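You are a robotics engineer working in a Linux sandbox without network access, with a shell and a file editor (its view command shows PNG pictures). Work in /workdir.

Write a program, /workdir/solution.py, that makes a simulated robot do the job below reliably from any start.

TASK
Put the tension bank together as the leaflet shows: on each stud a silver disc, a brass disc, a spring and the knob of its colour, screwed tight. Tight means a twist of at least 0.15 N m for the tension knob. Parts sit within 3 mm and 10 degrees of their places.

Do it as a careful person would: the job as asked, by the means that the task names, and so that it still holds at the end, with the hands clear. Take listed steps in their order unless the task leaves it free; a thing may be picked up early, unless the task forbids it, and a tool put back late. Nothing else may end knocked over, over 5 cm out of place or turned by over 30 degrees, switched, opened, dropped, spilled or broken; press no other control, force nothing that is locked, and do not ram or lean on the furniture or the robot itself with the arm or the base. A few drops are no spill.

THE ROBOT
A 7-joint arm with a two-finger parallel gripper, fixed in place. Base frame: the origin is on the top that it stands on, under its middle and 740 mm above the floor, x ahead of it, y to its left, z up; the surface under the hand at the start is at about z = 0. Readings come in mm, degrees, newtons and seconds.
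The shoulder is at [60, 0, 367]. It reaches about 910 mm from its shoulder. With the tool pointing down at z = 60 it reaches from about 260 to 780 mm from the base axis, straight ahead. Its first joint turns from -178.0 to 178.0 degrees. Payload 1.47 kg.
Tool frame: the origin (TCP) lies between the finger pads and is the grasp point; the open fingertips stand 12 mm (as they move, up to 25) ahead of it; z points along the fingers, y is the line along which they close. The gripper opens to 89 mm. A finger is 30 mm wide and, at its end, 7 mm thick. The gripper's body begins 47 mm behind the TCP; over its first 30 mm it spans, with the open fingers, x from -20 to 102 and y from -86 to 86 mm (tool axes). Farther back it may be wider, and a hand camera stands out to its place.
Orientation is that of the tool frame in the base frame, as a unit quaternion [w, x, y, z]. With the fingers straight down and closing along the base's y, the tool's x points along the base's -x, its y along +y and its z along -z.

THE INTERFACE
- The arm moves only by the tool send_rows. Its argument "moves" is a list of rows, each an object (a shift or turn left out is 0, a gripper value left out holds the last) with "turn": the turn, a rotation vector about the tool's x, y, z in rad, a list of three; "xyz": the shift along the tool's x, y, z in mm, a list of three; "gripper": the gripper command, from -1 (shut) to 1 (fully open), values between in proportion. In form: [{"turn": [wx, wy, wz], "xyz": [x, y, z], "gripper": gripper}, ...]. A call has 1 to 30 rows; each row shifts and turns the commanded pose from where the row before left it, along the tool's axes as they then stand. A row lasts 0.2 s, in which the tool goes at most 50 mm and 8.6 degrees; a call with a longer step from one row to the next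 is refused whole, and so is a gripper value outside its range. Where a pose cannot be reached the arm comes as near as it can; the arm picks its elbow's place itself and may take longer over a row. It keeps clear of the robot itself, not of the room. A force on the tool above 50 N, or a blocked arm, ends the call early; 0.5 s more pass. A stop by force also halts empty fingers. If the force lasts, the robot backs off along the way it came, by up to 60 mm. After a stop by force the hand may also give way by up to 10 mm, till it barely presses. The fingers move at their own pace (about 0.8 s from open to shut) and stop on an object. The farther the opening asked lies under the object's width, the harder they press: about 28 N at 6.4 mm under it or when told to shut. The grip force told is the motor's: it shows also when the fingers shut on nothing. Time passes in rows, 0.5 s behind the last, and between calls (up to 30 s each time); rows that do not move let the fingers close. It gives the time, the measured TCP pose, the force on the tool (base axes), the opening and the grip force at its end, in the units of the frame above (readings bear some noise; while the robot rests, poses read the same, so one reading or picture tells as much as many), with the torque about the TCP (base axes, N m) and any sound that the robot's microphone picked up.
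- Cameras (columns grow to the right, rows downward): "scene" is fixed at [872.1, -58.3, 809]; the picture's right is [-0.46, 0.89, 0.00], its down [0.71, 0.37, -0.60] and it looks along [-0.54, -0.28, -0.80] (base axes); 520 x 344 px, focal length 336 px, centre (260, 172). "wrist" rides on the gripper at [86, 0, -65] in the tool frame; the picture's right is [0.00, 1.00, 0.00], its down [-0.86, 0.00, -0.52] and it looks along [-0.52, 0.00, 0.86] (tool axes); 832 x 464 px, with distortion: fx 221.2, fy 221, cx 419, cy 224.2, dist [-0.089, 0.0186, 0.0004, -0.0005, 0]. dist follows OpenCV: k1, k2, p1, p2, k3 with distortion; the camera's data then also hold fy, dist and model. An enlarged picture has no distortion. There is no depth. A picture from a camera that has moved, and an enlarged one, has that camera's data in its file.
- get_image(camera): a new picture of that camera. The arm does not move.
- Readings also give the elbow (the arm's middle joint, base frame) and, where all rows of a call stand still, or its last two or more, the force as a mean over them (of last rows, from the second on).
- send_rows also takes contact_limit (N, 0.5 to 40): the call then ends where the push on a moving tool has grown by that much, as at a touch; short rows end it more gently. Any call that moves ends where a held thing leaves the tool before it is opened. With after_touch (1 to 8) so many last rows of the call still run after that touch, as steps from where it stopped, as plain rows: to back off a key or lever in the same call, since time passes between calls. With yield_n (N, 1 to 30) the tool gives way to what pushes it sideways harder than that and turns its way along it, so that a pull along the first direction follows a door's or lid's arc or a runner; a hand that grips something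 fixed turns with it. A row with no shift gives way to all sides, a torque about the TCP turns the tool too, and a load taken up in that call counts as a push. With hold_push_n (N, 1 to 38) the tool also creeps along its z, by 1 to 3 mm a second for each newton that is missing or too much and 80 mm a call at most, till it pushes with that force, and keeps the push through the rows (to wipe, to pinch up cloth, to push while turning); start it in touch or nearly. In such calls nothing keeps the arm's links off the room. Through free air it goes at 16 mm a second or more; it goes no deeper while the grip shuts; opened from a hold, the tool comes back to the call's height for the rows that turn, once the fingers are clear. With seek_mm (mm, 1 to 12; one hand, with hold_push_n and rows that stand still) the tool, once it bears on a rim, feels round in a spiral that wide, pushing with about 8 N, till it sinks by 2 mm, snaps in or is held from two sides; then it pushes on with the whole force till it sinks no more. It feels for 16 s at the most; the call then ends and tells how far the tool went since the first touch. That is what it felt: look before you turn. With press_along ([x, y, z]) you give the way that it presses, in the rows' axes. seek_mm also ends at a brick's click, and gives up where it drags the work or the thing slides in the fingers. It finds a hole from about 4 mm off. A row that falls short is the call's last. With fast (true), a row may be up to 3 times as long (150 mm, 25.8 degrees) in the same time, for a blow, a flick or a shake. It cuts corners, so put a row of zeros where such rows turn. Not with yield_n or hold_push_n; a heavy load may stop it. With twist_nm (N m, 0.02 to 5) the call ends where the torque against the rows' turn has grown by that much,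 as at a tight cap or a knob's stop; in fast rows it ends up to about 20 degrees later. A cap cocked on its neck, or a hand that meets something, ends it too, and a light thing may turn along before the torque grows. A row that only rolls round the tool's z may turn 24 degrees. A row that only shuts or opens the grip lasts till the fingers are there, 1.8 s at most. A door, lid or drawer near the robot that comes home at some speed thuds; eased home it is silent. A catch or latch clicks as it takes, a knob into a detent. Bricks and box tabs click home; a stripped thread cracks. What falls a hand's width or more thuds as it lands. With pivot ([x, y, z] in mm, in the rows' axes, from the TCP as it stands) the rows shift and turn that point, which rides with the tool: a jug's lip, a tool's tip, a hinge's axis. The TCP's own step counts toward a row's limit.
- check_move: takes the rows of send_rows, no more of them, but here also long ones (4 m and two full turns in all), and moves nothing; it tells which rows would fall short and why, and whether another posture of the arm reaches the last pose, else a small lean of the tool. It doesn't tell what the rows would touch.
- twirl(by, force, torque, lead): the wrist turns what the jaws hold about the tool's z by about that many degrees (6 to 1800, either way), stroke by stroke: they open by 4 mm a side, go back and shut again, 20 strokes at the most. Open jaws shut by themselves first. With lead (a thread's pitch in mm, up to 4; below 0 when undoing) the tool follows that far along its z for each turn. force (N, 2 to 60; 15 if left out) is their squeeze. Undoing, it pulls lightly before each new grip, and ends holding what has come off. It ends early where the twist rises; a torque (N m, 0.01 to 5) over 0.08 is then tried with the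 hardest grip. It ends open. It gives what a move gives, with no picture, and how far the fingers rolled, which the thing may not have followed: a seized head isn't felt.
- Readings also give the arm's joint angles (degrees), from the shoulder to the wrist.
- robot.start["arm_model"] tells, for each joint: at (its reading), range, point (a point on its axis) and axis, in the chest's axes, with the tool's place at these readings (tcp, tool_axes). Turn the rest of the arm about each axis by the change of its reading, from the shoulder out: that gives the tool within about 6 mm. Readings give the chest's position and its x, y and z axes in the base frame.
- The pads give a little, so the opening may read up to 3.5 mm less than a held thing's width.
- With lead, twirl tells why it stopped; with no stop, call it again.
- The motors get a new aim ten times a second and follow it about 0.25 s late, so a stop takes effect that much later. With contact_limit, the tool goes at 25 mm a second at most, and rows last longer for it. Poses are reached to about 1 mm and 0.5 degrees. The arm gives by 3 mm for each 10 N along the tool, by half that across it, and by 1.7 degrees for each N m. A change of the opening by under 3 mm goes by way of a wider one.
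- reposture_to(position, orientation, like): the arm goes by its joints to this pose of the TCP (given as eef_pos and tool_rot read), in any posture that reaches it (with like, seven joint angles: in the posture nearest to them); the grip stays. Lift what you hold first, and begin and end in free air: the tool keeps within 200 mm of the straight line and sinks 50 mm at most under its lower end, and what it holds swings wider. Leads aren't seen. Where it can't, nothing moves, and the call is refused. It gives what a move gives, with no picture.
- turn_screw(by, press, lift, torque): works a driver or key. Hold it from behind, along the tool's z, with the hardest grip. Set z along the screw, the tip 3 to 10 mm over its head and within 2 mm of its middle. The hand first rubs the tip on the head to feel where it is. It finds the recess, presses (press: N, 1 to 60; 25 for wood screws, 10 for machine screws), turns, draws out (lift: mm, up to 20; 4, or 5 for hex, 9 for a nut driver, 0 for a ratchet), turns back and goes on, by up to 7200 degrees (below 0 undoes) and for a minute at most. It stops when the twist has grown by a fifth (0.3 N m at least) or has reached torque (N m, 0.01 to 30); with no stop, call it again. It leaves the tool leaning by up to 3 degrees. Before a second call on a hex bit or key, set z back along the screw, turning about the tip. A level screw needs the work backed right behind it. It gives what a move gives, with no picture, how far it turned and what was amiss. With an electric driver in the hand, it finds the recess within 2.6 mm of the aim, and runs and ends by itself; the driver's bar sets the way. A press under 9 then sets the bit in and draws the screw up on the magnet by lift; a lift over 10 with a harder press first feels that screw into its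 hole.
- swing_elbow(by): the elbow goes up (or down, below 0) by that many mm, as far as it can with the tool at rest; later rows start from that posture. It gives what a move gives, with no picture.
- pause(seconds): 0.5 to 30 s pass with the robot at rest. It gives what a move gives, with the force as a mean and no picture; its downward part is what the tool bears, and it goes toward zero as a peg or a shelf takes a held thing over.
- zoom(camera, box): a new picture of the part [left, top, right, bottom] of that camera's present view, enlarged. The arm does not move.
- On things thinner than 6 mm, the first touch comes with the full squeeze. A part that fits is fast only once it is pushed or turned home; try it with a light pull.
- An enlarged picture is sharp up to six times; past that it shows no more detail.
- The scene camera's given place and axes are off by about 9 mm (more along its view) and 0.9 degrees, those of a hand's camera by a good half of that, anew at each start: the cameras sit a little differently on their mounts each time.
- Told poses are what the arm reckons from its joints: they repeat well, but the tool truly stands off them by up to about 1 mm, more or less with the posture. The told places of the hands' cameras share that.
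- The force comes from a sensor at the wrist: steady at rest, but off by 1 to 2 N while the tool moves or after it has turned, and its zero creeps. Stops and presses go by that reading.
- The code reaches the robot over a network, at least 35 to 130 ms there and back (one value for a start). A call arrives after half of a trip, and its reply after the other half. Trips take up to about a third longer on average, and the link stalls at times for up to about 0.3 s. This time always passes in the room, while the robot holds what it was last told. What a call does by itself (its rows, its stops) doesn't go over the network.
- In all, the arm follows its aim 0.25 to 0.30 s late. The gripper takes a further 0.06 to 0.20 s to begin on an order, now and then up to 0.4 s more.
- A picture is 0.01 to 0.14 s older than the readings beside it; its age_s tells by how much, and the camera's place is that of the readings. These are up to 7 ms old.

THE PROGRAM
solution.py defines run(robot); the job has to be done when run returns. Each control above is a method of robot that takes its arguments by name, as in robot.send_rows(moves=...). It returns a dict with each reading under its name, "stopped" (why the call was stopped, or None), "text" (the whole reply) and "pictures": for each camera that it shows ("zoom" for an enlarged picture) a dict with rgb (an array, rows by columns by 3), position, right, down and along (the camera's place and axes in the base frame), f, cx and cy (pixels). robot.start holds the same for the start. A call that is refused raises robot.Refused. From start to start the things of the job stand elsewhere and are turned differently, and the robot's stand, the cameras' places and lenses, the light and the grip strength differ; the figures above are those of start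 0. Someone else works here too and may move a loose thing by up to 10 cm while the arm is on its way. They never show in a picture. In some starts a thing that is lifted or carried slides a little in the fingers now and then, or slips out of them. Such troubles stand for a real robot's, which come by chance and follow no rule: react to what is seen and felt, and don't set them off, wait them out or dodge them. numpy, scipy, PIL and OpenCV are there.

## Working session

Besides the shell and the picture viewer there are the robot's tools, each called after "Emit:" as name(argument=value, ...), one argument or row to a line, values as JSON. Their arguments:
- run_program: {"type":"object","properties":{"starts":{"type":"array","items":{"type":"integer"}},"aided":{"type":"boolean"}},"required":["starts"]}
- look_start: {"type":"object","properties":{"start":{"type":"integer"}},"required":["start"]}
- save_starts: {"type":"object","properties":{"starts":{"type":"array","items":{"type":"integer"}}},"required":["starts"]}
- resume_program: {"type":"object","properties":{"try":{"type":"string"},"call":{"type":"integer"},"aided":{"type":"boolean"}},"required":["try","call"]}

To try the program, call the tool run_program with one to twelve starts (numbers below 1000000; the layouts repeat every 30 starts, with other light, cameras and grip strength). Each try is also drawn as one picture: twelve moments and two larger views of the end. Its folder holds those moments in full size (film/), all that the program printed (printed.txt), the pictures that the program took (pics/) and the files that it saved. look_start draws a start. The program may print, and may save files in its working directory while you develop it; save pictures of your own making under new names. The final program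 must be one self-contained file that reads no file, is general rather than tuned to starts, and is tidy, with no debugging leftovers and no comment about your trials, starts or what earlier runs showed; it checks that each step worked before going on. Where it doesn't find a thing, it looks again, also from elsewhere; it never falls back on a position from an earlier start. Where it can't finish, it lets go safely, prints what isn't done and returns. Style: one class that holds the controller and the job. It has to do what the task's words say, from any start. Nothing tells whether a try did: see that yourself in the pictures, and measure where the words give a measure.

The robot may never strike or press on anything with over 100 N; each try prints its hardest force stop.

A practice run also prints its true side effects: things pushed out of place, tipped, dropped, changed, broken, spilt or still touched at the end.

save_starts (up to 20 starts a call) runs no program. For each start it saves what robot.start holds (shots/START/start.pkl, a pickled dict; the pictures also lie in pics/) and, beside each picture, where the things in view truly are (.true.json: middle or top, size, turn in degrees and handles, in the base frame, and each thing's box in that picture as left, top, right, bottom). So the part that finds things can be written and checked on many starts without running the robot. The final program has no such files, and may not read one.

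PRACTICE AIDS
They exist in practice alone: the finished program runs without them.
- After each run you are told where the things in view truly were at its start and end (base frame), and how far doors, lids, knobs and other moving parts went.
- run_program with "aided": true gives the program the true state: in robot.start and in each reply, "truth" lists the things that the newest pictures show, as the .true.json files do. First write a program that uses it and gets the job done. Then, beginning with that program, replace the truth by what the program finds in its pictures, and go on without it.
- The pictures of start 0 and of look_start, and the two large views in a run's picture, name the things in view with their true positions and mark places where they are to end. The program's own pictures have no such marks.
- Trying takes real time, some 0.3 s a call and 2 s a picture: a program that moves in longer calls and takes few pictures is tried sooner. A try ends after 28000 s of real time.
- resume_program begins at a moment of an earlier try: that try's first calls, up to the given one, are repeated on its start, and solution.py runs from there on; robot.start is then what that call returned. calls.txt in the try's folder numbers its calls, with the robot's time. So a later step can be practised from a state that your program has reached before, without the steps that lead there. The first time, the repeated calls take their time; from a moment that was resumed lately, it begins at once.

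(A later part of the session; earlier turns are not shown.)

```bash
cd /workdir; cat dev/src/e_class.py
```

```text
class Setback(RuntimeError):
    """A step did not work out; it may be tried again."""


class Missing(Setback):
    """A part is nowhere to be seen."""


class TensionBank:
    """The controller and the job."""

    def __init__(self, robot):
        self.robot = robot
        self.reply = robot.start
        self.arm = robot.start["arm_model"]
        self.adopt_reading()
        self.opening = robot.start["gripper_width"]
        camera = view_of(robot.start["pictures"]["wrist"])
        self.camera_origin = (camera.origin - self.aim) @ self.aim_axes
        self.camera_axes = self.aim_axes.T @ camera.axes
        self.lens = Record(focal=camera.focal, middle=camera.middle, size=camera.rgb.shape[1::-1])
        self.white = np.ones(3, np.float32)
        self.board = self.bank = None
        self.leaflet = Record(origin=np.array([0.0, 150.0, 0.0]), yaw=0.0, lean=27.0, width=620.0)
        self.parts = []
        self.stacks = [[] for _ in STUD_X]
        self.held = None

    # ------------------------------------------------------------ the work place

    def stud(self, index, height):
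        return to_room(self.bank, [STUD_X[index], 0, height])

    def ground(self, points):
        """Height of the table, the mat or the plate under points."""
        return np.max([box[5] * (box_distance(to_frame(frame, points) * [1, 1, 0], box) < 1.0)
                       for frame, box in ((self.board, MAT), (self.bank, PLATE))], 0)

    def support(self, kind, point):
        """Height of what a part at this point would rest on."""
        on_peg = np.linalg.norm((to_frame(self.board, point) - PEGS)[:, :2], axis=1).min() < 9
        return PEG_TOP if on_peg and kind in DISCS else float(self.ground(point))

    def furniture_distance(self, points):
        """Distance from the leaflet, the wall and its shelves, and the robot's own stand."""
        local = to_frame(self.board, points)
        sheet = (local - self.leaflet.origin) @ leaning(self.leaflet.yaw, self.leaflet.lean)
        half = self.leaflet.width / 2
        mirrored = np.abs(local) * [1, 0, 0] + local * [0, 1, 1]
        posts = [np.maximum(np.linalg.norm(points[..., :2] - place, axis=-1) - radius, points[..., 2] - top)
                 for place, radius, top in ROBOT_POSTS]
        return np.min([box_distance(sheet, (-half, half, 0, 300, 0, LEAFLET_LENGTH)) - 4,
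                       box_distance(mirrored, SHELF), box_distance(local, WALL),
                       box_distance(points, ROBOT_STAND), *posts], 0)

    def uprights(self, skip):
        """x, y, radius and top of the small things, but for the part or the stack's stud to skip."""
        things = [(*peg[:2], 9, 21) for peg in to_room(self.board, PEGS)]
        things += [(*guide[:2], 6, 38) for guide in to_room(self.bank, GUIDES)]
        for index, stack in enumerate(self.stacks):
            place = self.stud(index, 0)[:2]
            things += [(*place, SHAPES[kind].radius + 1.5, top_of(kind)) for kind in stack]
            if skip is not stack:
                things.append((*place, 8, STUD_TOP + 3))
        for part in self.parts:
            shape = SHAPES[part.kind]
            if part is not skip:
                level = abs(part.axis[2]) > 0.95
                things.append((*part.centre[:2], shape.radius + (2 if level else 4),
                               part.centre[2] + 2 + (shape.half if level else shape.radius)))
        return np.array(things, float)

    def hand_clearance(self, ats, axes, narrow, wide, skip=None):
        """Least distance of the hand from the things round it, over places and axes of the tool."""
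        boxes = hand_boxes(narrow, wide)
        tips = np.vstack([box_points(box, 5) for box in boxes[:2]])
        rest = np.vstack([box_points(box, 9 if k < 4 else 16) for k, box in enumerate(boxes[2:])])
        margins = np.r_[np.zeros(len(tips)), np.full(len(rest), 2.0)]
        hand = np.vstack([tips, rest]) @ axes.swapaxes(1, 2) + ats[:, None]
        least = (self.furniture_distance(hand) - margins).min()
        low = hand[..., 2] < 100
        if low.any():
            points, margins = hand[low], np.broadcast_to(margins, low.shape)[low]
            things = self.uprights(skip)
            aside = np.linalg.norm(points[:, None, :2] - things[:, :2], axis=-1) - things[:, 2]
            small = np.maximum(aside, points[:, 2:] - things[:, 3]).min(1)
            flat = np.min([box_distance(to_frame(self.board, points), MAT),
                           box_distance(to_frame(self.bank, points), PLATE), points[:, 2]], 0)
            least = min(least, (np.minimum(small, flat - 1.0) - margins).min())
        return least

    def clearance(self, poses, narrow, wide, skip=None):
        poses = np.atleast_2d(poses)
        return self.hand_clearance(poses[:, :3], tool_axes(poses[:, 3], poses[:, 4]), narrow, wide, skip)

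    def arm_clearance(self, joints):
        return self.furniture_distance(arm_balls(self.arm, joints)).min(1) - ARM_RADIUS

    def workable(self, poses):
        """Which poses the arm can take, and rise from to the height at which it travels."""
        joints, reached = postures_for(self.arm, np.vstack([poses, aloft(poses)]))
        return (reached & (self.arm_clearance(joints) > 0)).reshape(2, -1).all(0)

    # ------------------------------------------------------------ moving

    def adopt_reading(self):
        """Take the tool's pose as read for the pose that the next rows start from."""
        self.aim, self.aim_axes = tool_reading(self.reply)
        closing, camera = self.aim_axes[:, 1], self.aim_axes[:, 0]
        angles = np.arctan2([closing[0], camera[2]], [-closing[1], -self.aim_axes[2, 2]])
        self.pose = np.r_[self.aim, np.degrees(angles)]

    def rows_through(self, poses):
        rows, at, axes = [], self.aim, self.aim_axes
        for pose in poses:
            next_axes = tool_axes(*pose[3:])
            rows.append({"xyz": ((pose[:3] - at) @ axes).tolist(),
                         "turn": Rotation.from_matrix(axes.T @ next_axes).as_rotvec().tolist()})
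            at, axes = pose[:3], next_axes
        return rows

    def move(self, goal, step=40.0, touch=None):
        """Go straight to a pose. With touch, tell whether the way was free of contact."""
        poses = between(self.pose, goal, step)
        limit = {} if touch is None else {"contact_limit": touch}
        for first in range(0, len(poses), 28):
            share = poses[first:first + 28]
            self.reply = self.robot.send_rows(moves=self.rows_through(share) + [{}], **limit)
            at, axes = tool_reading(self.reply)
            stopped = self.reply["stopped"]
            if stopped or np.linalg.norm(at - share[-1, :3]) > 4 or "out of reach" in self.reply["text"]:
                self.adopt_reading()
                if touch is not None and stopped and "force on the tool changed" in stopped:
                    return False
                raise Setback(f"a move ended early ({stopped or 'it fell short'})")
            self.pose = share[-1]
            wanted = tool_axes(*self.pose[3:])
            error = Rotation.from_matrix(wanted.T @ axes).as_rotvec()
            self.aim = self.pose[:3] + 0.3 * (at - self.pose[:3])
            self.aim_axes = wanted @ Rotation.from_rotvec(0.3 * error).as_matrix()
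        return True

    def set_opening(self, width):
        self.opening = width
        self.reply = self.robot.send_rows(moves=[{"gripper": float(np.clip(width / 44.5 - 1, -1, 1))}])
        return self.reply["gripper_width"]

    def rise(self):
        if self.pose[2] < TRAVEL_HEIGHT - 3:
            self.move(aloft(self.pose))

    def route(self, goal, opening):
        """Poses and postures of a clear way by the joints to over a pose, or None."""
        first, last = self.pose.copy(), aloft(goal)
        for pose in (first, last):
            pose[3] = bearing(pose) + wrap(pose[3] - bearing(pose))
        front = to_room(self.board, [0, -60, 190])
        ways = [[last], [raised((first + last) / 2, 40), last], [np.r_[front, bearing(front), 0], last],
                [np.r_[front, first[3:]], np.r_[front, last[3:]], last], np.linspace(first, last, 4)[1:]]

        def room(joints):
            return min(self.hand_clearance(*arm_chain(self.arm, joints)[2:], opening, opening),
                       self.arm_clearance(joints).min())

        present = np.array([self.reply["joint angles"]], float)
        needed = min(room(present), 1) - 1
        for way in ways:
            postures, reached = postures_for(self.arm, np.array(way))
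            corners = np.vstack([present, postures])
            if reached.all() and all(room(np.linspace(a, b, int(np.abs(b - a).max() / 4) + 4)) >= needed
                                     for a, b in zip(corners, corners[1:])):
                return list(zip(way, postures))
        return None

    def travel(self, goal, opening):
        """Go up, across by the joints and down to a pose; tell whether there was a way."""
        self.rise()
        way = self.route(goal, opening)
        if way is None:
            return False
        for pose, posture in way:
            x, y, z, w = Rotation.from_matrix(tool_axes(*pose[3:])).as_quat().tolist()
            try:
                self.reply = self.robot.reposture_to(position=pose[:3].tolist(), orientation=[w, x, y, z],
                                                     like=posture.tolist())
            except self.robot.Refused:
                return False
            self.adopt_reading()
            if self.reply["stopped"]:
                raise Setback(f"a move ended early ({self.reply['stopped']})")
        if goal[2] < self.pose[2] - 3:
            if not self.in_reach(goal):
                return False
            self.move(goal)
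        return True

    def in_reach(self, goal):
        """Whether the robot finds the straight way from here to a pose in its reach."""
        rows = self.rows_through(between(self.pose, goal, 20.0))
        return "every row is in reach" in self.robot.check_move(moves=rows)["text"]

    # ------------------------------------------------------------ looking

    def look(self, centre=None, half=45.0):
        """A picture from the hand camera; with a centre, enlarged to show that much round it."""
        at, axes = tool_reading(self.reply)
        origin, camera_axes = at + axes @ self.camera_origin, axes @ self.camera_axes
        if centre is None:
            picture = self.robot.get_image(camera="wrist")["pictures"]["wrist"]
        else:
            local = (centre - origin) @ camera_axes
            size = np.array(self.lens.size, float)
            rows = 2 * half * self.lens.focal[0] * np.linalg.norm(local) / local[2] ** 2
            extent = size * np.clip(rows / size[1], 1 / 6, 1)
            middle = local[:2] / local[2] * self.lens.focal + self.lens.middle
            corner = np.clip(middle - extent / 2, 0, size - extent)
            box = [int(value) for value in (*corner, *(corner + extent))]
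            picture = self.robot.zoom(camera="wrist", box=box)["pictures"]["zoom"]
        view = view_of(picture)
        view.rgb /= self.white
        view.origin, view.axes, view.tool = origin, camera_axes, (at, axes)
        width = self.reply["gripper_width"]
        return masked(view, [box_points(box, 10) @ axes.T + at for box in hand_boxes(width - 1, width + 2)[:7]])

    def face(self, point, distance, twist=0.0, tilt=5.0):
        """Bring the hand camera to look at a point, as nearly in the wished way as can be."""
        twists, tilts, extra = table_of(np.arange(-180, 180, 15), np.arange(-30, 61, 10), [0, 50])
        cost = (twists / 50) ** 2 + (tilts / 15) ** 2 + extra / 25
        sight = np.array([-np.sin(np.radians(12)), 0, np.cos(np.radians(12))])
        poses = poses_with(self.camera_origin + (distance + extra)[:, None] * sight, point,
                           bearing(point) + twist + twists, tilt + tilts)
        usable = self.workable(poses) & (poses[:, 2] > 95) & (poses[:, 4] < 66)
        width = max(self.opening, self.reply["gripper_width"])
        poses = poses[usable][np.argsort(cost[usable])]
        clear = (pose for pose in poses if self.clearance(pose, width, width) > 5)
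        if not any(self.travel(pose, width) for pose in islice(clear, 12)):
            raise Setback("found no pose to look from")

    def find_bank(self):
        """Find the bank roughly: from where the hand is, from the scene camera, then by looking round."""
        def views():
            yield view_of(self.robot.start["pictures"]["wrist"])
            yield view_of(self.robot.start["pictures"]["scene"])
            side = bearing(self.pose)
            drawn_in = SHOULDER + turned(side) @ [330, 0, -60]
            self.move(np.r_[drawn_in, self.pose[3:]])
            yield view_of(self.robot.get_image(camera="scene")["pictures"]["scene"])
            for twist in np.copysign(1, wrap(self.pose[3] - side)) * np.array([120, 60, 0, -60, -120]):
                self.move(np.r_[drawn_in, side + twist, 15])
                yield self.look()

        self.board = self.bank = next(filter(None, map(spot_bank, views())), None)
        if self.bank is None:
            raise Setback("did not find the bank")

    def calibrate(self):
        """Measure the bank's place, the hand camera's mount and its white from the labels."""
        self.face(to_room(self.bank, LABELS.mean(0)), 260)
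        view = self.look()
        self.board = self.bank = rough = spot_bank(view) or self.bank
        plate = resample(view, to_room(rough, level_grid(np.arange(-110, 110), np.arange(-18, 30), PLATE_TOP)))[0]
        white = np.median(plate.reshape(-1, 3), 0) * self.white
        self.white = (white / white.mean()).astype(np.float32)
        sightings = []
        for x, twist, tilt, distance in ((0, 0, 0, 240), (-110, -100, 5, 170), (110, -60, 5, 170), (0, 0, 25, 170),
                                         (0, 0, -20, 170), (-110, 60, 5, 170), (110, 100, 5, 170)):
            self.face(to_room(rough, LABELS.mean(0) + [x, 0, 0]), distance, twist, tilt)
            view = self.look()
            sightings += [(*view.tool, unit(seen - view.origin) @ view.axes, LABELS[k])
                          for k, seen in spot_labels(view, rough, 2.8).items()]
        if len(sightings) < 12:
            raise Setback("did not see enough of the bank's labels")
        ats, axes, rays, labels = map(np.array, zip(*sightings))

        def corrected(change):
            return (self.camera_origin + change[:3],
                    self.camera_axes @ Rotation.from_rotvec(change[3:6], degrees=True).as_matrix(),
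                    Record(origin=rough.origin + [*change[6:8], 0], yaw=rough.yaw + change[8]))

        def misfit(change):
            camera_origin, camera_axes, bank = corrected(change)
            eyes, sights = ats + axes @ camera_origin, (axes @ (rays @ camera_axes.T)[..., None])[..., 0]
            hits = eyes + sights * (PLATE_TOP - eyes[:, 2:]) / sights[:, 2:]
            return np.r_[(hits - to_room(bank, labels))[:, :2].ravel(), 0.02 * change[:3], 0.2 * change[3:6]]

        solution = least_squares(misfit, np.zeros(9), loss="soft_l1", f_scale=0.4)
        if np.median(np.abs(solution.fun)) > 0.6:
            raise Setback("the sightings of the labels disagree")
        self.camera_origin, self.camera_axes, self.bank = corrected(solution.x)
        self.board = self.bank

    def follow_bank(self, view, index):
        """Bring the place of the bank, which lies loose, up to date; tell whether the stud is where it was."""
        before = self.stud(index, 0)
        seen = spot_labels(view, self.bank, 1.2)
        if seen:
            yaw = self.bank.yaw
            if len(seen) > 1:
                turn = wrap(direction(seen[max(seen)] - seen[min(seen)]) - yaw)
                yaw += turn if abs(turn) > 0.8 / (max(seen) - min(seen)) else 0.0
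            origins = [point - turned(yaw) @ LABELS[k] for k, point in seen.items()]
            weights = [0.25 ** abs(k - index) for k in seen]
            self.bank = Record(origin=np.average(origins, 0, weights), yaw=yaw)
        if seen and np.linalg.norm(self.stud(index, 0) - before) < 3:
            return True
        self.face(to_room(self.bank, LABELS.mean(0)), 250, tilt=-10)
        self.bank = spot_bank(self.look()) or self.bank
        return False
```

```bash
cd /workdir; cat dev/src/f_job.py
```

```text
    def measure_leaflet(self):
        """Narrow the room kept free for the leaflet to where its edges are seen."""
        middle = to_room(self.board, [0, 220, 120])
        self.face(middle, 380, wrap(self.board.yaw + 90 - bearing(middle)), tilt=50)
        view = self.look()
        fine = edge_field(view.rgb, 1.0) * view.clear
        share = (np.arange(30) + 0.5) / 30
        corners = np.array([[-1, 0, 0], [1, 0, 0], [1, 0, 1], [-1, 0, 1]]) * [LEAFLET_WIDTH / 2, 0, LEAFLET_LENGTH]
        sides = np.roll(corners, -1, 0) - corners
        border = (corners[:, None] + share[:, None] * sides[:, None]).reshape(-1, 3)
        ahead = border + np.repeat(unit(sides), len(share), 0)

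        def rate(guesses, edges):
            axes = leaning(guesses[:, 2], guesses[:, 3]).swapaxes(1, 2)
            origins = (guesses[:, :3] * [1, 1, 0])[:, None]
            pixels, ends = (project(view, to_room(self.board, p @ axes + origins)) @ [1, 1j] for p in (border, ahead))
            normals = 1j * (ends - pixels) / np.abs(ends - pixels)
            return (pick_pixels(edges, pixels) * np.conj(normals) ** 2).real.mean(1)

        guesses = np.column_stack(table_of(np.arange(-100, 101, 5), np.arange(145, 176, 5), np.arange(-4, 5, 2), [28]))
        fits = [refine(lambda guesses: rate(guesses, fine), guess, (3, 3, 1, 1))
                for guess in guesses[np.argsort(-rate(guesses, blur_field(fine, 2.5)))[:8]]]
        (x, y, yaw, lean), score = max(fits, key=lambda fit: fit[1])
        if score > 0.4:
            self.leaflet = Record(origin=np.array([x, y, 0]), yaw=yaw, lean=lean, width=LEAFLET_WIDTH + 8)

    def identify(self, views, kind, near):
        """The part that the views show near a point, if any; brass and yellow look alike from afar."""
        kinds = ("brass", "yellow") if kind in ("brass", "yellow") else (kind,)
        part = max((locate(views, k, near, self.support(k, near)) for k in kinds), key=lambda fit: fit.score)
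        if kind == "silver" and any(looks_yellow(view, part.centre) for view in views):
            return self.identify(views, "brass", near)
        return part if part.score > SHAPES[part.kind].least_score else None

    def notice(self, view):
        """Add the loose parts that a view shows to those known."""
        hidden = [label + box_points((-17, 17, -9, 9, 0, 1), 40) for label in LABELS]
        hidden += [box_points((x - 17, x + 17, -17, 17, PLATE_TOP, top_of(stack[-1]) + 2), 60)
                   for x, stack in zip(STUD_X, self.stacks) if stack]
        grid = to_room(self.board, level_grid(np.arange(-470.0, 470), np.arange(-390.0, 340), 17.0))
        rgb, clear = resample(masked(view, [to_room(self.bank, points) for points in hidden]), grid)
        inside = cv2.erode(clear.astype(np.uint8), disc(6)) > 0
        for kind, pixel in likely_spots(rgb, clear):
            point = grid[pixel]
            sight = np.linspace(point, view.origin, 40)[:-2]
            if (inside[pixel] and unit(view.origin - point)[2] > 0.62 and self.furniture_distance(sight).min() > 4
                    and not self.parts_near(point, 17)):
                part = self.identify([view], kind, point)
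                if part and not self.parts_near(part.centre, 15):
                    self.parts.append(part)

    def parts_near(self, point, distance):
        return [part for part in self.parts if np.linalg.norm((part.centre - point)[:2]) < distance]

    def forget(self, part):
        self.parts = [other for other in self.parts if other is not part]

    def scan(self, point, distance=300, twist=0.0):
        try:
            self.face(point * [1, 1, 0] + 10 * UP, distance, twist, tilt=10)
        except Setback:
            return
        self.notice(self.look())

    def survey(self):
        for x, y in ((-260, 110), (0, 20), (260, 110), (250, -190), (0, -190), (-250, -190)):
            self.scan(to_room(self.board, [x, y, 0]))

    def choose(self, kind):
        """The best known part of a kind; where none is known, look closer and from other sides."""
        places = [to_room(self.board, [x, y, 0]) for y in (0, -200, 180) for x in (0, -180, 180, 340, -340)]
        while True:
            for wanted in (kind, {"brass": "yellow", "yellow": "brass"}.get(kind)):
                fitting = [part for part in self.parts if part.kind == wanted and (wanted == kind or not part.sure)]
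                if fitting:
                    return max(fitting, key=lambda part: part.score - 0.1 * part.tries + 0.1 * part.axis[2])
            if not places:
                raise Missing(f"found no loose {NAMES[kind]}")
            self.scan(places.pop(0), 220, twist=40 * (len(places) % 3 - 1))

    def examine(self, part):
        """Look at a part from above and bring what is known of it up to date; return that view."""
        self.face(part.centre, 175)
        view = self.look(part.centre, 60)
        seen = self.identify([view], part.kind, part.centre)
        if seen is None:
            self.forget(part)
            self.notice(view)
            self.scan(part.centre, 260)
            raise Setback(f"a {NAMES[part.kind]} is not where it was")
        part.kind, part.centre, part.axis, part.sure = seen.kind, seen.centre, seen.axis, True
        self.notice(view)
        self.settle(part, 12.0)
        return view

    def settle(self, part, doubt):
        """Stand a nearly level part level on its support, if that is within doubt of its measured height."""
        if abs(part.axis[2]) > np.cos(np.radians(11)):
            part.axis = UP * np.sign(part.axis[2])
            height = self.support(part.kind, part.centre) + SHAPES[part.kind].half
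            if abs(height - part.centre[2]) < doubt:
                part.centre = np.array([*part.centre[:2], height])
                return True
        return False

    # ------------------------------------------------------------ picking up

    def grasps(self, part):
        """Ways to take a part as (pose, opening), the best first; the hand likes to stay as it is turned."""
        shape, side = SHAPES[part.kind], bearing(part.centre)
        width, point = 2 * shape.radius, part.centre + shape.grip * part.axis
        tip = fingertip(width)
        if abs(part.axis[2]) > 0.98:
            twists = np.arange(-150, 151, 15)
        else:
            twists = wrap(direction(part.axis) - side + np.add.outer([0, 180], [0, -7, 7]))
        turns = np.column_stack(table_of(twists, np.arange(-35, 66, 5)))
        turns = np.vstack([[wrap(self.pose[3] - side), self.pose[4]], turns])
        workable = self.workable(poses_with([0, 0, tip - 6], point, side + turns[:, 0], turns[:, 1]))
        choices, shifts, depths = table_of(np.flatnonzero(workable), [0, -5, 5, -8, 8, -11, 11], [7, 6, 4.5, 3, 2, 1])
        twists, tilts = turns[choices.astype(int)].T
        axes = tool_axes(side + twists, tilts)
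        poses = poses_with(np.column_stack([shifts, 0 * shifts, tip - depths]), point, side + twists, tilts)
        edge = np.column_stack(table_of([-15, 0, 15], np.outer([-1, 1], [width / 2, width / 2 + 15]), [tip]))
        edge = edge @ axes.swapaxes(1, 2) + poses[:, None, :3]
        held_axes = part.axis @ axes
        usable = (np.min(edge[..., 2] - self.ground(edge), 1, initial=99) > 1.2) & (np.abs(held_axes[:, 1]) < 0.16)
        cost = (((tilts - 3) / 22) ** 2 + ((upright_tilt(held_axes) - 3) / 25) ** 2
                + (twists / 90) ** 2 * (1 + (tilts / 20) ** 2) + (shifts / 10) ** 2 + 0.15 * (7 - depths) ** 2
                + (held_axes[:, 1] / 0.1) ** 2 + 1.5 * (choices > 0))
        poses = poses[usable][np.argsort(cost[usable])]
        for spare, margin, count in ((18, 4.0, 12), (18, 0.0, 40), (10, 0.0, 1200)):
            for pose in poses[:count]:
                if (self.clearance(pose, width, width + spare + 2 * margin, part) >= 0
                        and self.clearance(np.linspace(pose, aloft(pose), 5), width, width + spare, part) >= 0):
                    yield pose, width + spare

    def approach(self, part):
        """Choose a grasp and wait just over it; return it, and whether that took a move."""
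        for pose, opening in islice(self.grasps(part), 12):
            if opening != self.opening:
                self.set_opening(opening)
            over = raised(pose, 38)
            if np.linalg.norm((over - self.pose)[:3]) < 12 and np.abs(wrap(over - self.pose)[3:]).max() < 1.5:
                if self.in_reach(pose):
                    return pose, False
            elif self.travel(aloft(pose), opening) and self.in_reach(pose):
                self.move(over)
                return pose, True
        raise Setback(f"found no way to take a {NAMES[part.kind]}")

    def pick(self, kind):
        part = self.choose(kind)
        part.tries += 1
        from_above = self.examine(part)
        if part.kind != kind:
            raise Setback(f"what looked like a {NAMES[kind]} is a {NAMES[part.kind]}")
        pose, moved = self.approach(part)
        for _ in range(4):
            view = self.look(part.centre, 40)
            seen = locate([view, from_above], kind, part.centre, self.support(kind, part.centre), slack=6)
            if seen.score < SHAPES[kind].least_score:
                raise Setback(f"a {NAMES[kind]} has moved")
            part.centre, part.axis = seen.centre, seen.axis
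            if self.settle(part, 5.0):
                seen = fit_part([close_up(view, part.centre, kind)], kind, part.centre, part.axis, (1.5, 1.5, 0), 0)
                part.centre = seen.centre
            pose, moved = self.approach(part)
            if not moved:
                break
        opening = self.opening
        self.move(raised(pose, 24))
        if not self.move(pose, step=2.5, touch=4) and self.pose[2] > pose[2] + 2.5:
            raise Setback(f"a finger touched something on the way down to a {NAMES[kind]}")
        width = self.set_opening(0)
        at, axes = tool_reading(self.reply)
        if not 2 * SHAPES[kind].radius - (8 if kind == "spring" else 3) < width < 2 * SHAPES[kind].radius + 2:
            self.set_opening(opening)
            raise Setback(f"the fingers did not close across a {NAMES[kind]}")
        self.forget(part)
        self.held = Record(kind=kind, width=width, centre=(part.centre - at) @ axes * [1, 0, 1],
                           axis=unit(part.axis @ axes * [1, 0, 1]))
        self.move(raised(self.pose, 8), step=4)

    # ------------------------------------------------------------ putting down

    def holds(self):
        return self.held is not None and self.reply["gripper_width"] > self.held.width - 6

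    def check_hold(self):
        if not self.holds():
            raise Setback(f"a {NAMES[self.held.kind]} slipped out")

    def study_hold(self, view):
        """Measure how the part lies in the fingers; it may have slid down or swung between them."""
        held, (at, axes) = self.held, view.tool
        patch = close_up(view, at + axes @ held.centre, held.kind)
        patch.origin, patch.axes = (patch.origin - at) @ axes, axes.T @ patch.axes
        fits = []
        for slide, swing in zip(*table_of([0, 3, 6], [0, -25, 25, -50, 50])):
            axis = Rotation.from_euler("y", swing, degrees=True).apply(held.axis)
            shift, lean, doubt = ((2, 0.5, 2), 8, 0.1) if swing else ((0.6, 0.4, 1.5), 1.5, 0.004 * slide)
            fits.append(fit_part([patch], held.kind, held.centre - slide * UP @ axes, axis, shift, lean, trust=0.012))
            fits[-1].score -= doubt
        best = max(fits, key=lambda fit: fit.score)
        if best.score < SHAPES[held.kind].least_score - 0.12:
            raise Setback(f"cannot see how a {NAMES[held.kind]} lies in the fingers")
        held.centre, held.axis = best.centre, best.axis

    def over_stud(self, index, foot, heading, tilt):
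        """The pose in which the held part's foot is at a height on a stud's line."""
        middle = self.stud(index, foot + SHAPES[self.held.kind].half)
        return poses_with(self.held.centre, middle, [heading], [tilt])[0]

    def release_height(self, index, heading, tilt):
        """The lowest that the held part can be brought on a stud with room to open the fingers."""
        held = self.held
        lowest = THREAD_START + 1 if held.kind in COLOURS else SHAPES[held.kind].seat + 1.5
        for foot in np.arange(lowest, THREAD_START + 2.1, 1.0):
            pose = self.over_stud(index, foot, heading, tilt)
            if self.clearance(pose, held.width, held.width + 14, self.stacks[index]) >= 0:
                return foot
        return None

    def carry_to_stud(self, index):
        """Hold the part upright over a stud; tell whether that can be done."""
        tilt, side = upright_tilt(self.held.axis), bearing(self.stud(index, 0))
        if not -38 < tilt < 48:
            return False
        options = []
        for twist in np.arange(-90, 91, 15.0):
            foot = self.release_height(index, side + twist, tilt)
            if foot is not None and self.workable(self.over_stud(index, foot, side + twist, tilt)[None])[0]:
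                options.append((foot / 3 + (twist / 60) ** 2 * (1 + (tilt / 15) ** 2), side + twist, foot))
        return any(self.travel(self.over_stud(index, HOVER, heading, tilt), self.held.width)
                   and self.in_reach(self.over_stud(index, foot, heading, tilt))
                   for _, heading, foot in sorted(options))

    def feel_for_hole(self, level):
        """Lower the held part past a stud's tip, which it meets in the pose given. Where it bears on
        the tip, lift it and try the likeliest place close by; return the offset that worked."""
        offsets = np.column_stack(table_of(np.arange(-3.5, 3.6, 0.25), np.arange(-3.5, 3.6, 0.25), [0], [0], [0]))
        chances = np.exp(-np.sum(offsets ** 2, 1) / 5)
        for _ in range(12):
            offset = offsets[chances.argmax()]
            self.move(raised(level + offset, 4), step=20)
            self.check_hold()
            if self.move(raised(level + offset, -5), step=1.5, touch=3) or self.pose[2] < level[2] - 3.5:
                return offset
            for tried, doubt in (((self.pose - level) * [1, 1, 0, 0, 0], 0.9), (offset, 0.4)):
                chances *= 1 - doubt * np.exp(-np.sum((offsets - tried) ** 2, 1) / 0.9)
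            self.move(raised(self.pose, 4))
        return None

    def thread_on(self, index):
        """Lower the held part on to a stud and let go; tell whether it could be held upright there."""
        for _ in range(6):
            if not self.carry_to_stud(index):
                return False
            self.check_hold()
            view = self.look(self.stud(index, 50), 80)
            self.study_hold(view)
            heading, tilt = self.pose[3], upright_tilt(self.held.axis)
            if not self.follow_bank(view, index) or abs(tilt - self.pose[4]) > 6:
                continue
            tilt = self.pose[4] if abs(tilt - self.pose[4]) < 2.5 else tilt
            foot = self.release_height(index, heading, tilt) or THREAD_START + 1
            offset = self.feel_for_hole(self.over_stud(index, STUD_TOP, heading, tilt))
            if offset is not None:
                self.move(self.over_stud(index, foot, heading, tilt) + offset, step=3, touch=4)
                self.set_opening(self.held.width + 14)
                clear = self.over_stud(index, HOVER, heading, tilt)
                self.held = None
                self.move(clear)
                return True
        raise Setback(f"a {NAMES[self.held.kind]} would not go on to its stud")

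    def set_down(self):
        """Stand the held part on a free piece of the mat, as nearly upright as the hand can turn it."""
        held, shape = self.held, SHAPES[self.held.kind]
        wish = upright_tilt(held.axis)
        xs, ys, twists, eased = table_of(np.arange(-360, 361, 30), [-150, -120, -90, 90], [0, -45, 45],
                                         [0, 3, 6, 10, 20, 40])
        spots = to_room(self.board, np.column_stack([xs, ys, 0 * xs]))
        tilts = np.clip(wish, -44 + eased, 72 - eased)
        headings = bearing(spots) + twists
        spots[:, 2] = MAT_TOP + stands_above(shape, tool_axes(headings, tilts) @ held.axis)
        poses = poses_with(held.centre, spots, headings, tilts)
        things = self.uprights(None)
        room = (np.linalg.norm(spots[:, None, :2] - things[:, :2], axis=-1) - things[:, 2]).min(1)
        room = np.minimum(room, box_distance(to_frame(self.bank, spots), PLATE))
        radius = np.linalg.norm((spots - SHOULDER)[:, :2], axis=1)
        cost = np.abs(tilts - wish) / 2 + np.abs(twists) / 30 + np.abs(radius - 520) / 80 - np.minimum(room, 70) / 12
        usable = self.workable(poses) & (room > 35) & (radius < 680)
        for pose in poses[usable][np.argsort(cost[usable])][:400]:
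            drop = next((height for height in (0.5, 2, 4, 6)
                         if self.clearance(raised(pose, height), held.width, held.width + 14) >= 0), None)
            if drop and self.travel(aloft(pose), held.width) and self.in_reach(pose):
                self.move(raised(pose, 25))
                self.move(raised(pose, drop), step=2.5, touch=4)
                self.set_opening(held.width + 14)
                at, axes = tool_reading(self.reply)
                self.held = None
                self.move(raised(self.pose, 50), step=15)
                self.scan(at + axes @ held.centre, 200)
                return
        raise Setback(f"found no free place for a {NAMES[held.kind]}")

    def foot_on_stud(self, kind, index):
        """The height of a part's foot on a stud, seen from here or else from other sides; None if it is not there."""
        shape = SHAPES[kind]
        centres = np.array([self.stud(index, foot + shape.half) for foot in np.arange(shape.seat, STUD_TOP + 1)])
        for twist in (None, 50, -50):
            if twist is not None:
                self.face(centres[0], 170, twist, tilt=-15)
            view = self.look(centres[3], 45)
            patches = [close_up(view, centres.mean(0), kind, half=42)]
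            scores = agreement(patches[0], 0, shape, centres, np.tile(UP, (len(centres), 1)))
            fits = [fit_part(patches, kind, centre, UP, (0.7, 0.7, 0.7), 2, trust=0.008)
                    for centre in (centres[0], centres[scores.argmax()])]
            seen = max(fits, key=lambda fit: fit.score - 0.005 * fit.centre[2])
            if seen.score > shape.least_score - 0.1:
                return seen.centre[2] - shape.half
        return None

    # ------------------------------------------------------------ the job

    def tighten(self, index):
        """Screw a knob down until it holds the twist asked for."""
        kind, opening = COLOURS[index], 2 * KNOB.radius + 16
        heading = bearing(self.stud(index, 0)) + 70

        def grip(foot):
            return np.r_[self.stud(index, foot + 2 + fingertip(2 * KNOB.radius)), heading, 0]

        self.set_opening(opening)
        for _ in range(3):
            if not self.travel(grip(HOVER - 5), opening):
                raise Setback("found no way to a knob on its stud")
            if self.follow_bank(self.look(self.stud(index, 40), 80), index):
                break
        else:
            raise Setback("cannot see where the bank is")
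        foot = self.foot_on_stud(kind, index)
        if foot is None or not self.travel(grip(HOVER - 5), opening):
            raise Setback(f"cannot get at the {NAMES[kind]} on its stud")
        if not self.move(grip(foot), step=4, touch=4):
            raise Setback("a finger touched a knob on its stud")
        for _ in range(4):
            self.reply = self.robot.twirl(by=1200, force=15, torque=TIGHT + 0.1, lead=1.0)
            self.adopt_reading()
            if self.reply["stopped"]:
                break
        twist = self.felt_twist(opening)
        self.move(raised(self.pose, 45))
        foot = self.foot_on_stud(kind, index)
        if twist < TIGHT + 0.03 or foot is None or foot > KNOB.seat + 2.5:
            raise Setback(f"the {NAMES[kind]} is not tight yet")

    def felt_twist(self, opening):
        """Grip a knob, turn it on little by little, and return the twist that it holds."""
        self.move(self.pose + [0, 0, 0, np.clip(self.reply["joint angles"][6] - 60, 0, 120), 0])
        free = self.reply["wrist_torque"][2]
        self.set_opening(0)
        twists = [0.0]
        while len(twists) < 12 and np.mean(twists[-2:]) < TIGHT + 0.06:
            self.move(self.pose - [0, 0, 0, 2, 0])
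            twists.append(self.reply["wrist_torque"][2] - free)
        self.set_opening(opening)
        self.adopt_reading()
        return np.mean(twists[-2:])

    def recover(self):
        """After a setback: get clear, put down what is held, and look for what has fallen."""
        where = self.pose[:3]
        self.rise()
        if self.holds():
            self.set_down()
        elif self.held:
            self.held = None
            self.set_opening(50)
            self.scan(where, 260)

    def attempt(self, step, *arguments, tries=10):
        """Repeat a step until it works; tell whether it did."""
        for _ in range(tries):
            try:
                if step(*arguments) is not False:
                    return True
            except (Setback, self.robot.Refused) as setback:
                print(f"Setback: {setback}")
                if isinstance(setback, Missing):
                    return False
                try:
                    self.recover()
                except (Setback, self.robot.Refused) as further:
                    print(f"Setback: {further}")
        return False

    def mount(self, kind, index):
        """Bring one part on to a stud; a part that lay wrong is only stood up this time."""
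        if not self.held:
            self.pick(kind)
        if not self.thread_on(index):
            self.set_down()
            return False
        if self.foot_on_stud(kind, index) is None:
            self.scan(self.stud(index, 0), 220)
            raise Setback(f"a {NAMES[kind]} is not on its stud")
        self.stacks[index].append(kind)
        return True

    def prepare(self):
        self.find_bank()
        self.calibrate()
        self.measure_leaflet()
        self.survey()

    def work(self):
        undone = []
        if not self.attempt(self.prepare, tries=3):
            print("Not done: the bank was not found, so nothing is assembled.")
            return
        for layer, name in enumerate(("silver", "brass", "spring", None)):
            for index, colour in enumerate(COLOURS):
                kind = name or colour
                if len(self.stacks[index]) < layer or not self.attempt(self.mount, kind, index):
                    undone.append(f"no {NAMES[kind]} on the {colour} stud")
                elif kind in COLOURS and not self.attempt(self.tighten, index, tries=3):
                    undone.append(f"the {NAMES[kind]} is not tight")
        self.move(raised(self.pose, max(200 - self.pose[2], 0)))
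        print("Not done: " + "; ".join(undone) if undone else "The tension bank is assembled and tight.")


def run(robot):
    TensionBank(robot).work()
```

```bash
cd /workdir; cat dev/src/b_pics.py dev/src/c_fit.py dev/src/d_find.py
```

```text
# ---------------------------------------------------------------- pictures

def view_of(picture):
    """A picture with its camera as told; "clear" marks the pixels that the hand leaves free."""
    told = np.array([picture["right"], picture["down"], picture["along"]], float).T
    rgb = np.asarray(picture["rgb"], np.float32)
    return Record(rgb=rgb, clear=np.ones(rgb.shape[:2], np.float32),
                  origin=np.array(picture["position"], float),
                  axes=Rotation.from_matrix(told).as_matrix(),
                  focal=np.array([picture["f"], picture.get("fy", picture["f"])], float),
                  middle=np.array([picture["cx"], picture["cy"]], float),
                  dist=picture.get("dist"))


def project(view, points):
    local = (points - view.origin) @ view.axes
    flat = local[..., :2] / np.maximum(local[..., 2:], 1e-3)
    if view.dist is not None:
        k1, k2, p1, p2, k3 = view.dist
        x, y = np.moveaxis(np.clip(flat, -5, 5), -1, 0)
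        r2 = x * x + y * y
        gain = np.maximum(1 + r2 * (k1 + r2 * (k2 + r2 * k3)), 0.6)
        flat = np.stack([x * gain + 2 * p1 * x * y + p2 * (r2 + 2 * x * x),
                         y * gain + 2 * p2 * x * y + p1 * (r2 + 2 * y * y)], -1)
    return flat * view.focal + view.middle


def blur(image, sigma):
    return cv2.GaussianBlur(image, (0, 0), sigma)


def disc(radius):
    return cv2.getStructuringElement(cv2.MORPH_ELLIPSE, (2 * radius + 1, 2 * radius + 1))


def resample(view, points):
    """What a view shows at a grid of points, and where it shows anything."""
    pixels = np.clip(project(view, points), -9, 9999).astype(np.float32)
    clear = cv2.remap(view.clear, pixels, None, cv2.INTER_LINEAR) > 0.99
    steps = np.linalg.norm(np.diff(pixels, axis=1), axis=-1)[clear[:, 1:]]
    smooth = blur(view.rgb, 0.4 * max(np.median(steps), 1)) if steps.size else view.rgb
    return cv2.remap(smooth, pixels, None, cv2.INTER_LINEAR, borderMode=cv2.BORDER_REPLICATE), clear


def level_grid(xs, ys, height):
    return np.stack(np.broadcast_arrays(xs[None, :], ys[:, None], height), -1).astype(float)


def brightness(rgb):
    return np.log(rgb.mean(-1) + 6)


def tint(rgb):
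    """Colour without brightness as a complex number: its angle is the hue, red at zero."""
    r, g, b = np.moveaxis(rgb / (rgb.mean(-1, keepdims=True) + 10), -1, 0)
    return (r - (g + b) / 2) + 1j * np.sqrt(0.75) * (g - b)


HUES = {"red": 0.0, "yellow": 48.0, "brass": 49.0, "green": 135.0, "blue": 220.0}


def colour_strength(tints, name):
    """How strongly tints show the named colour."""
    seen = tints * np.exp(-1j * np.radians(HUES[name]))
    return np.maximum(seen.real - 1.5 * np.abs(seen.imag), 0).astype(np.float32)


def peaks(score, least, radius):
    """Row and column of the local maxima of a map, the highest first."""
    rows, columns = np.nonzero((score >= cv2.dilate(score, disc(radius))) & (score > least))
    order = np.argsort(-score[rows, columns])
    return list(zip(rows[order], columns[order]))


def spot_bank(view):
    """The frame of the best row of four labels on a bright plate, if there is one."""
    xs, ys = np.arange(-300.0, 900, 2), np.arange(-800.0, 800, 2)
    grid = level_grid(xs, ys, PLATE_TOP)
    rgb, clear = resample(view, grid)
    tints = tint(rgb) - tint(cv2.medianBlur(rgb.astype(np.uint8), 21).astype(np.float32))
    maps = [blur(colour_strength(tints, name) * clear, 1.5) for name in COLOURS]
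    light = blur(brightness(rgb), 2)

    def read(image, points):
        return map_coordinates(image, [(points[:, 1] - ys[0]) / 2, (points[:, 0] - xs[0]) / 2], order=1)

    best, best_score = None, 0.14
    yellows, blues = ([grid[p] for p in peaks(m, 0.08, 5)[:40]] for m in (maps[0], maps[3]))
    for yellow in yellows:
        for blue in blues:
            if abs(np.linalg.norm(blue - yellow) - np.ptp(STUD_X)) > 14:
                continue
            yaw = direction(blue - yellow)
            bank = Record(origin=(yellow + blue) / 2 - turned(yaw) @ LABELS.mean(0), yaw=yaw)
            row = np.linspace(yellow, blue, 4)
            colours = min(read(m, row)[i] for i, m in enumerate(maps))
            plate, before, behind = (np.median(read(light, to_room(bank, LABELS + [0, y, 0]))) for y in (20, -35, 95))
            score = colours * np.clip((plate - max(before, behind)) / 0.3, 0, 1)
            if score > best_score:
                best, best_score = bank, score
    return best


def spot_labels(view, bank, slack):
    """Middles, by stud, of the labels that are near their places and whole to within slack."""
    steps = np.arange(-26.0, 26.1, 0.25)
    seen = {}
    for index, name in enumerate(COLOURS):
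        grid = to_room(bank, level_grid(steps, steps, 0.0) + LABELS[index])
        rgb, clear = resample(view, grid)
        strength = blur(colour_strength(tint(rgb), name) * clear, 1.0)
        level = max(np.percentile(strength, 95), 0.2)
        count, blobs, stats, _ = cv2.connectedComponentsWithStats((strength > level / 2).astype(np.uint8))
        for blob in range(1, count):
            length, depth, area = stats[blob, 2:] * [0.25, 0.25, 0.25 ** 2]
            inside = blobs == blob
            if (np.allclose((length, depth), LABEL_SIZE, atol=slack) and area > (0.93 - 0.03 * slack) * length * depth
                    and clear[cv2.dilate(inside.astype(np.uint8), disc(4)) > 0].all()):
                seen[index] = grid[inside].mean(0)
    return seen


# ---------------------------------------------------------------- outlines

def edge_field(rgb, sigma):
    """Edges as complex numbers: size near 1 on any clear edge, angle twice that of its normal."""
    logs = blur(np.log(rgb + 12), sigma)
    slope = (cv2.Sobel(logs, -1, 1, 0) + 1j * cv2.Sobel(logs, -1, 0, 1)) * (sigma / 8)
    field = np.mean(slope ** 2, -1)
    size = np.abs(field).astype(np.float32)
    return (field / (cv2.dilate(size, disc(int(2 * sigma) + 1)) + 0.02 ** 2)).astype(np.complex64)


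def blur_field(field, sigma):
    return blur(field.real, sigma) + 1j * blur(field.imag, sigma)


def likeness(rgb, kind):
    """A map that is higher on a part of this kind than round it; silver has no such look."""
    if kind == "silver":
        return None
    if kind == "spring":
        return -brightness(rgb)
    return 2 * colour_strength(tint(rgb), kind)


def close_up(view, centre, kind, scale=3.0, half=34):
    """A small picture aimed at a point, with a coarse and a fine map of what outlines show."""
    distance = np.linalg.norm(centre - view.origin)
    along = (centre - view.origin) / distance
    right = unit(np.cross(view.axes[:, 1], along))
    axes = np.column_stack([right, np.cross(along, right), along])
    steps = np.arange(-half * scale, half * scale + 1) / scale
    rgb, clear = resample(view, level_grid(steps, steps, distance) @ axes.T + view.origin)
    grain = max(1.0, 0.6 * scale * distance / view.focal[0])
    edges, look = edge_field(rgb, grain), likeness(rgb, kind)
    if look is not None:
        look = cv2.morphologyEx(blur(look, 0.7), cv2.MORPH_CLOSE, disc(int(1.3 * scale)))
    levels = [Record(edges=1.8 * blur_field(edges, 0.8 * scale), reach=1.8 * scale,
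                     look=None if look is None else blur(look, 0.8 * scale)),
              Record(edges=edges, reach=max(0.5 * scale, grain), look=look)]
    return Record(rgb=rgb, clear=clear, levels=levels, origin=view.origin, axes=axes, dist=None,
                  focal=scale * distance, middle=half * scale)


def outline(shape, centres, axes, eye, count=36):
    """Points, tangents and lengths along the edges that parts show to an eye, and which of
    them lie on the silhouette. Hidden points have no length."""
    sight = eye - centres
    height = dot(sight, axes)
    aside = sight - height * axes + 1e-3
    spread = np.linalg.norm(aside, axis=-1, keepdims=True)
    frames = np.stack([aside / spread, np.cross(axes, aside / spread), axes], 1)
    profile = np.array(shape.profile, float)
    normals = unit(np.diff(profile, axis=0)) @ [[0, -1], [1, 0]]
    turn = np.linspace(0, 2 * np.pi, count, endpoint=False) + np.zeros_like(height)
    cos, sin = np.cos(turn), np.sin(turn)
    facing = [n[0] * (spread * cos - r) + n[1] * (height - h) > 0 for n, (r, h) in zip(normals, profile)]
    pieces, step = [], 2 * np.pi * shape.radius / count
    for (r, h), below, above in zip(profile, facing[:1] + facing, facing + facing[-1:]):
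        pieces.append(([r * cos, r * sin, h + 0 * cos], [-step * sin, step * cos, 0 * cos],
                       below | above, below ^ above))
    (r0, h0), (r1, h1), normal = profile[-3], profile[-2], normals[-2]
    graze = (r0 - normal[1] * (height - h0) / normal[0]) / spread
    share = np.tile((np.arange(6) + 0.5) / 6, 2)
    cos = np.clip(graze, -1, 1) + 0 * share
    sin = np.sqrt(1 - cos ** 2) * np.repeat([1, -1], 6)
    r, h, shown = r0 + share * (r1 - r0), h0 + share * (h1 - h0), np.abs(cos) < 1
    pieces.append(([r * cos, r * sin, h + 0 * cos],
                   [(r1 - r0) / 6 * cos, (r1 - r0) / 6 * sin, (h1 - h0) / 6 + 0 * cos], shown, shown))
    points, tangents, shown, silhouette = (np.concatenate(column, -1) for column in zip(*pieces))
    return (np.moveaxis(points, 0, -1) @ frames + centres[:, None],
            np.moveaxis(tangents, 0, -1) @ frames, shown, silhouette)


def pick_pixels(image, pixels):
    """Values of an image at pixels given as complex numbers."""
    columns, rows = pixels.real.astype(np.float32), pixels.imag.astype(np.float32)
    if np.iscomplexobj(image):
        return pick_pixels(image.real, pixels) + 1j * pick_pixels(image.imag, pixels)
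    return cv2.remap(np.ascontiguousarray(image, np.float32), columns, rows, cv2.INTER_LINEAR)


def agreement(patch, level, shape, centres, axes):
    """How well a close-up bears out each of many placings of a part, from 0 to about 1."""
    points, tangents, shown, silhouette = outline(shape, centres, axes, patch.origin)
    pixels, ends, middles = (project(patch, p) @ [1, 1j] for p in (points, points + tangents, centres))
    length = np.abs(ends - pixels) * shown + 1e-6
    normals = 1j * (ends - pixels) / (np.abs(ends - pixels) + 1e-6)
    weight = length * pick_pixels(patch.clear, pixels)
    maps = patch.levels[level]

    def mean(values, chosen):
        seen = np.sum(weight * chosen, 1)
        return np.sum(weight * chosen * values, 1) / np.maximum(seen, 0.55 * np.sum(length * chosen, 1))

    score = mean((pick_pixels(maps.edges, pixels) * np.conj(normals) ** 2).real, shown)
    if maps.look is None:
        return score
    outward = maps.reach * normals * np.sign(((pixels - middles[:, None]) * np.conj(normals)).real)
    contrast = pick_pixels(maps.look, pixels - outward) - pick_pixels(maps.look, pixels + outward)
    return 0.6 * score + 0.4 * mean(np.tanh(contrast / 0.7), silhouette)


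def refine(rate, mean, spread, rounds=10, crowd=160):
    """Climb to a high rating by drawing round the best guesses so far."""
    random = np.random.default_rng(0)
    mean, scatter = np.array(mean, float), np.diag(np.square(spread)).astype(float)
    for _ in range(rounds):
        guesses = random.multivariate_normal(mean, scatter, crowd)
        guesses[0] = mean
        best = guesses[np.argsort(-rate(guesses))[:crowd // 8]]
        scatter = 0.3 * scatter + 0.7 * (best - mean).T @ (best - mean) / len(best)
        mean = best.mean(0)
    return mean, float(rate(mean[None])[0])


def fit_part(patches, kind, centre, axis, shift, lean, trust=0.0):
    """The placing of a part near a guess that best suits the close-ups.

    shift (x, y, z) and lean tell how far off the guess may be, trust what leaving it costs."""
    first = unit(np.cross(axis, [0.6, 0.8, 0.01]))
    sideways = np.array([first, np.cross(axis, first)])
    spread = np.array([*shift, np.radians(lean), np.radians(lean)]) + 1e-4

    def placings(changes):
        return centre + changes[:, :3], unit(axis + changes[:, 3:] @ sideways)

    def rate(changes, level):
        scores = [agreement(patch, level, SHAPES[kind], *placings(changes)) for patch in patches]
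        strays = (changes / spread) ** 2
        return np.mean(scores, 0) - trust * np.log1p(strays).sum(1) - 0.02 * np.maximum(strays[:, 3:].sum(1) - 7, 0)

    rough, _ = refine(lambda changes: rate(changes, 0), np.zeros(5), spread, rounds=6)
    fine, score = refine(lambda changes: rate(changes, 1), rough, np.minimum(spread, [.6, .6, 1, .08, .08]))
    centres, axes = placings(fine[None])
    return Record(kind=kind, centre=centres[0], axis=axes[0], score=score, sure=False, tries=0)


def directions(kind):
    """Ways that a resting part's axis may point: straight up, straight down, and rings between."""
    leans = [22, 158] if kind in DISCS else [28, 60, 90, 105, 148]
    tilts, turns = np.radians(table_of(leans, np.arange(0, 360, 22.5)))
    return np.vstack([UP, -UP, np.column_stack([np.sin(tilts) * np.cos(turns), np.sin(tilts) * np.sin(turns),
                                                np.cos(tilts)])])


def stands_above(shape, axes):
    """How high a part's middle is over its lowest point."""
    radii, heights = np.array(shape.profile, float).T
    upness = axes[..., 2:]
    return np.max(radii * np.sqrt(np.maximum(1 - upness ** 2, 0)) - heights * upness, -1)


def locate(views, kind, near, floor, slack=4.0):
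    """The place and axis of a part that the first view shows near a point, however it lies."""
    shape, eye = SHAPES[kind], views[0].origin
    patches = [close_up(view, near, kind) for view in views]
    shifts = np.column_stack(table_of(np.arange(-slack, slack + 1, 2), np.arange(-slack, slack + 1, 2), [0]))
    seeds = []
    for axis in directions(kind):
        height = floor + stands_above(shape, axis)
        centres = eye + (near - eye) * (height - eye[2]) / (near[2] - eye[2]) + shifts
        scores = np.mean([agreement(p, 0, shape, centres, np.tile(axis, (len(shifts), 1))) for p in patches], 0)
        seeds.append((scores.max(), centres[scores.argmax()], axis))
    chosen = seeds[:2]
    for seed in sorted(seeds[2:], key=lambda seed: -seed[0]):
        if len(chosen) < 6 and all(angle_between(seed[2], other[2]) > 35 for other in chosen[2:]):
            chosen.append(seed)
    rise, level_lean, bonus = (3, 3, 0.03) if len(views) > 1 else (0, 0, 0.08)
    fits = [fit_part(patches, kind, centre, axis, (1.5, 1.5, rise), level_lean if abs(axis[2]) == 1 else 9, 0.004)
            for _, centre, axis in chosen]
    return max(fits, key=lambda fit: fit.score + bonus * (fit.axis[2] > 0.98))


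def looks_yellow(view, centre):
    """Whether a disc is of brass, which keeps some of its colour even in a glare."""
    tints = tint(close_up(view, centre, "silver", scale=1.0, half=9).rgb)
    return np.median((tints * np.exp(-1j * np.radians(HUES["brass"]))).real) > 0.09


def likely_spots(rgb, clear):
    """Kind and pixel of what looks like a part in a plan view of 1 mm to the pixel."""
    tints = tint(rgb)
    spots = []
    for name in COLOURS:
        strength = np.clip(colour_strength(tints, name) - 0.13, 0, 0.25) * clear
        spots += [(name, peak) for peak in peaks(blur(strength, 7), 0.06, 14)]
    offsets = level_grid(np.arange(-22.0, 23), np.arange(-22.0, 23), 0.0) @ [1, 1j, 0]
    ring = np.exp(-(np.abs(offsets) - SILVER.radius) ** 2 / 2)
    ring = ring / ring.sum() * np.exp(2j * np.angle(offsets))
    edges = edge_field(rgb, 1.3) * clear
    rims = cv2.filter2D(edges.real, -1, ring.real) + cv2.filter2D(edges.imag, -1, ring.imag)
    spots += [("silver", peak) for peak in peaks(rims, 0.26, 14)]
    background = cv2.medianBlur(np.clip(rgb.mean(-1), 0, 255).astype(np.uint8), 61)
    dark = np.clip(np.log(background + 6.0) - brightness(rgb), 0, 1) * clear * (np.abs(tints) < 0.35)
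    dark = cv2.morphologyEx(cv2.morphologyEx(dark, cv2.MORPH_CLOSE, disc(4)), cv2.MORPH_OPEN, disc(5))
    return spots + [("spring", peak) for peak in peaks(blur(dark, 5), 0.4, 12)]


def masked(view, outlines):
    """The view without what lies within the given sets of points."""
    clear = view.clear.copy()
    for points in outlines:
        if ((points - view.origin) @ view.axes)[:, 2].min() > 5:
            pixels = np.clip(project(view, points), -9999, 9999).round().astype(np.int32)
            cv2.fillConvexPoly(clear, cv2.convexHull(pixels), 0.0)
    return Record(**{**vars(view), "clear": clear})
```

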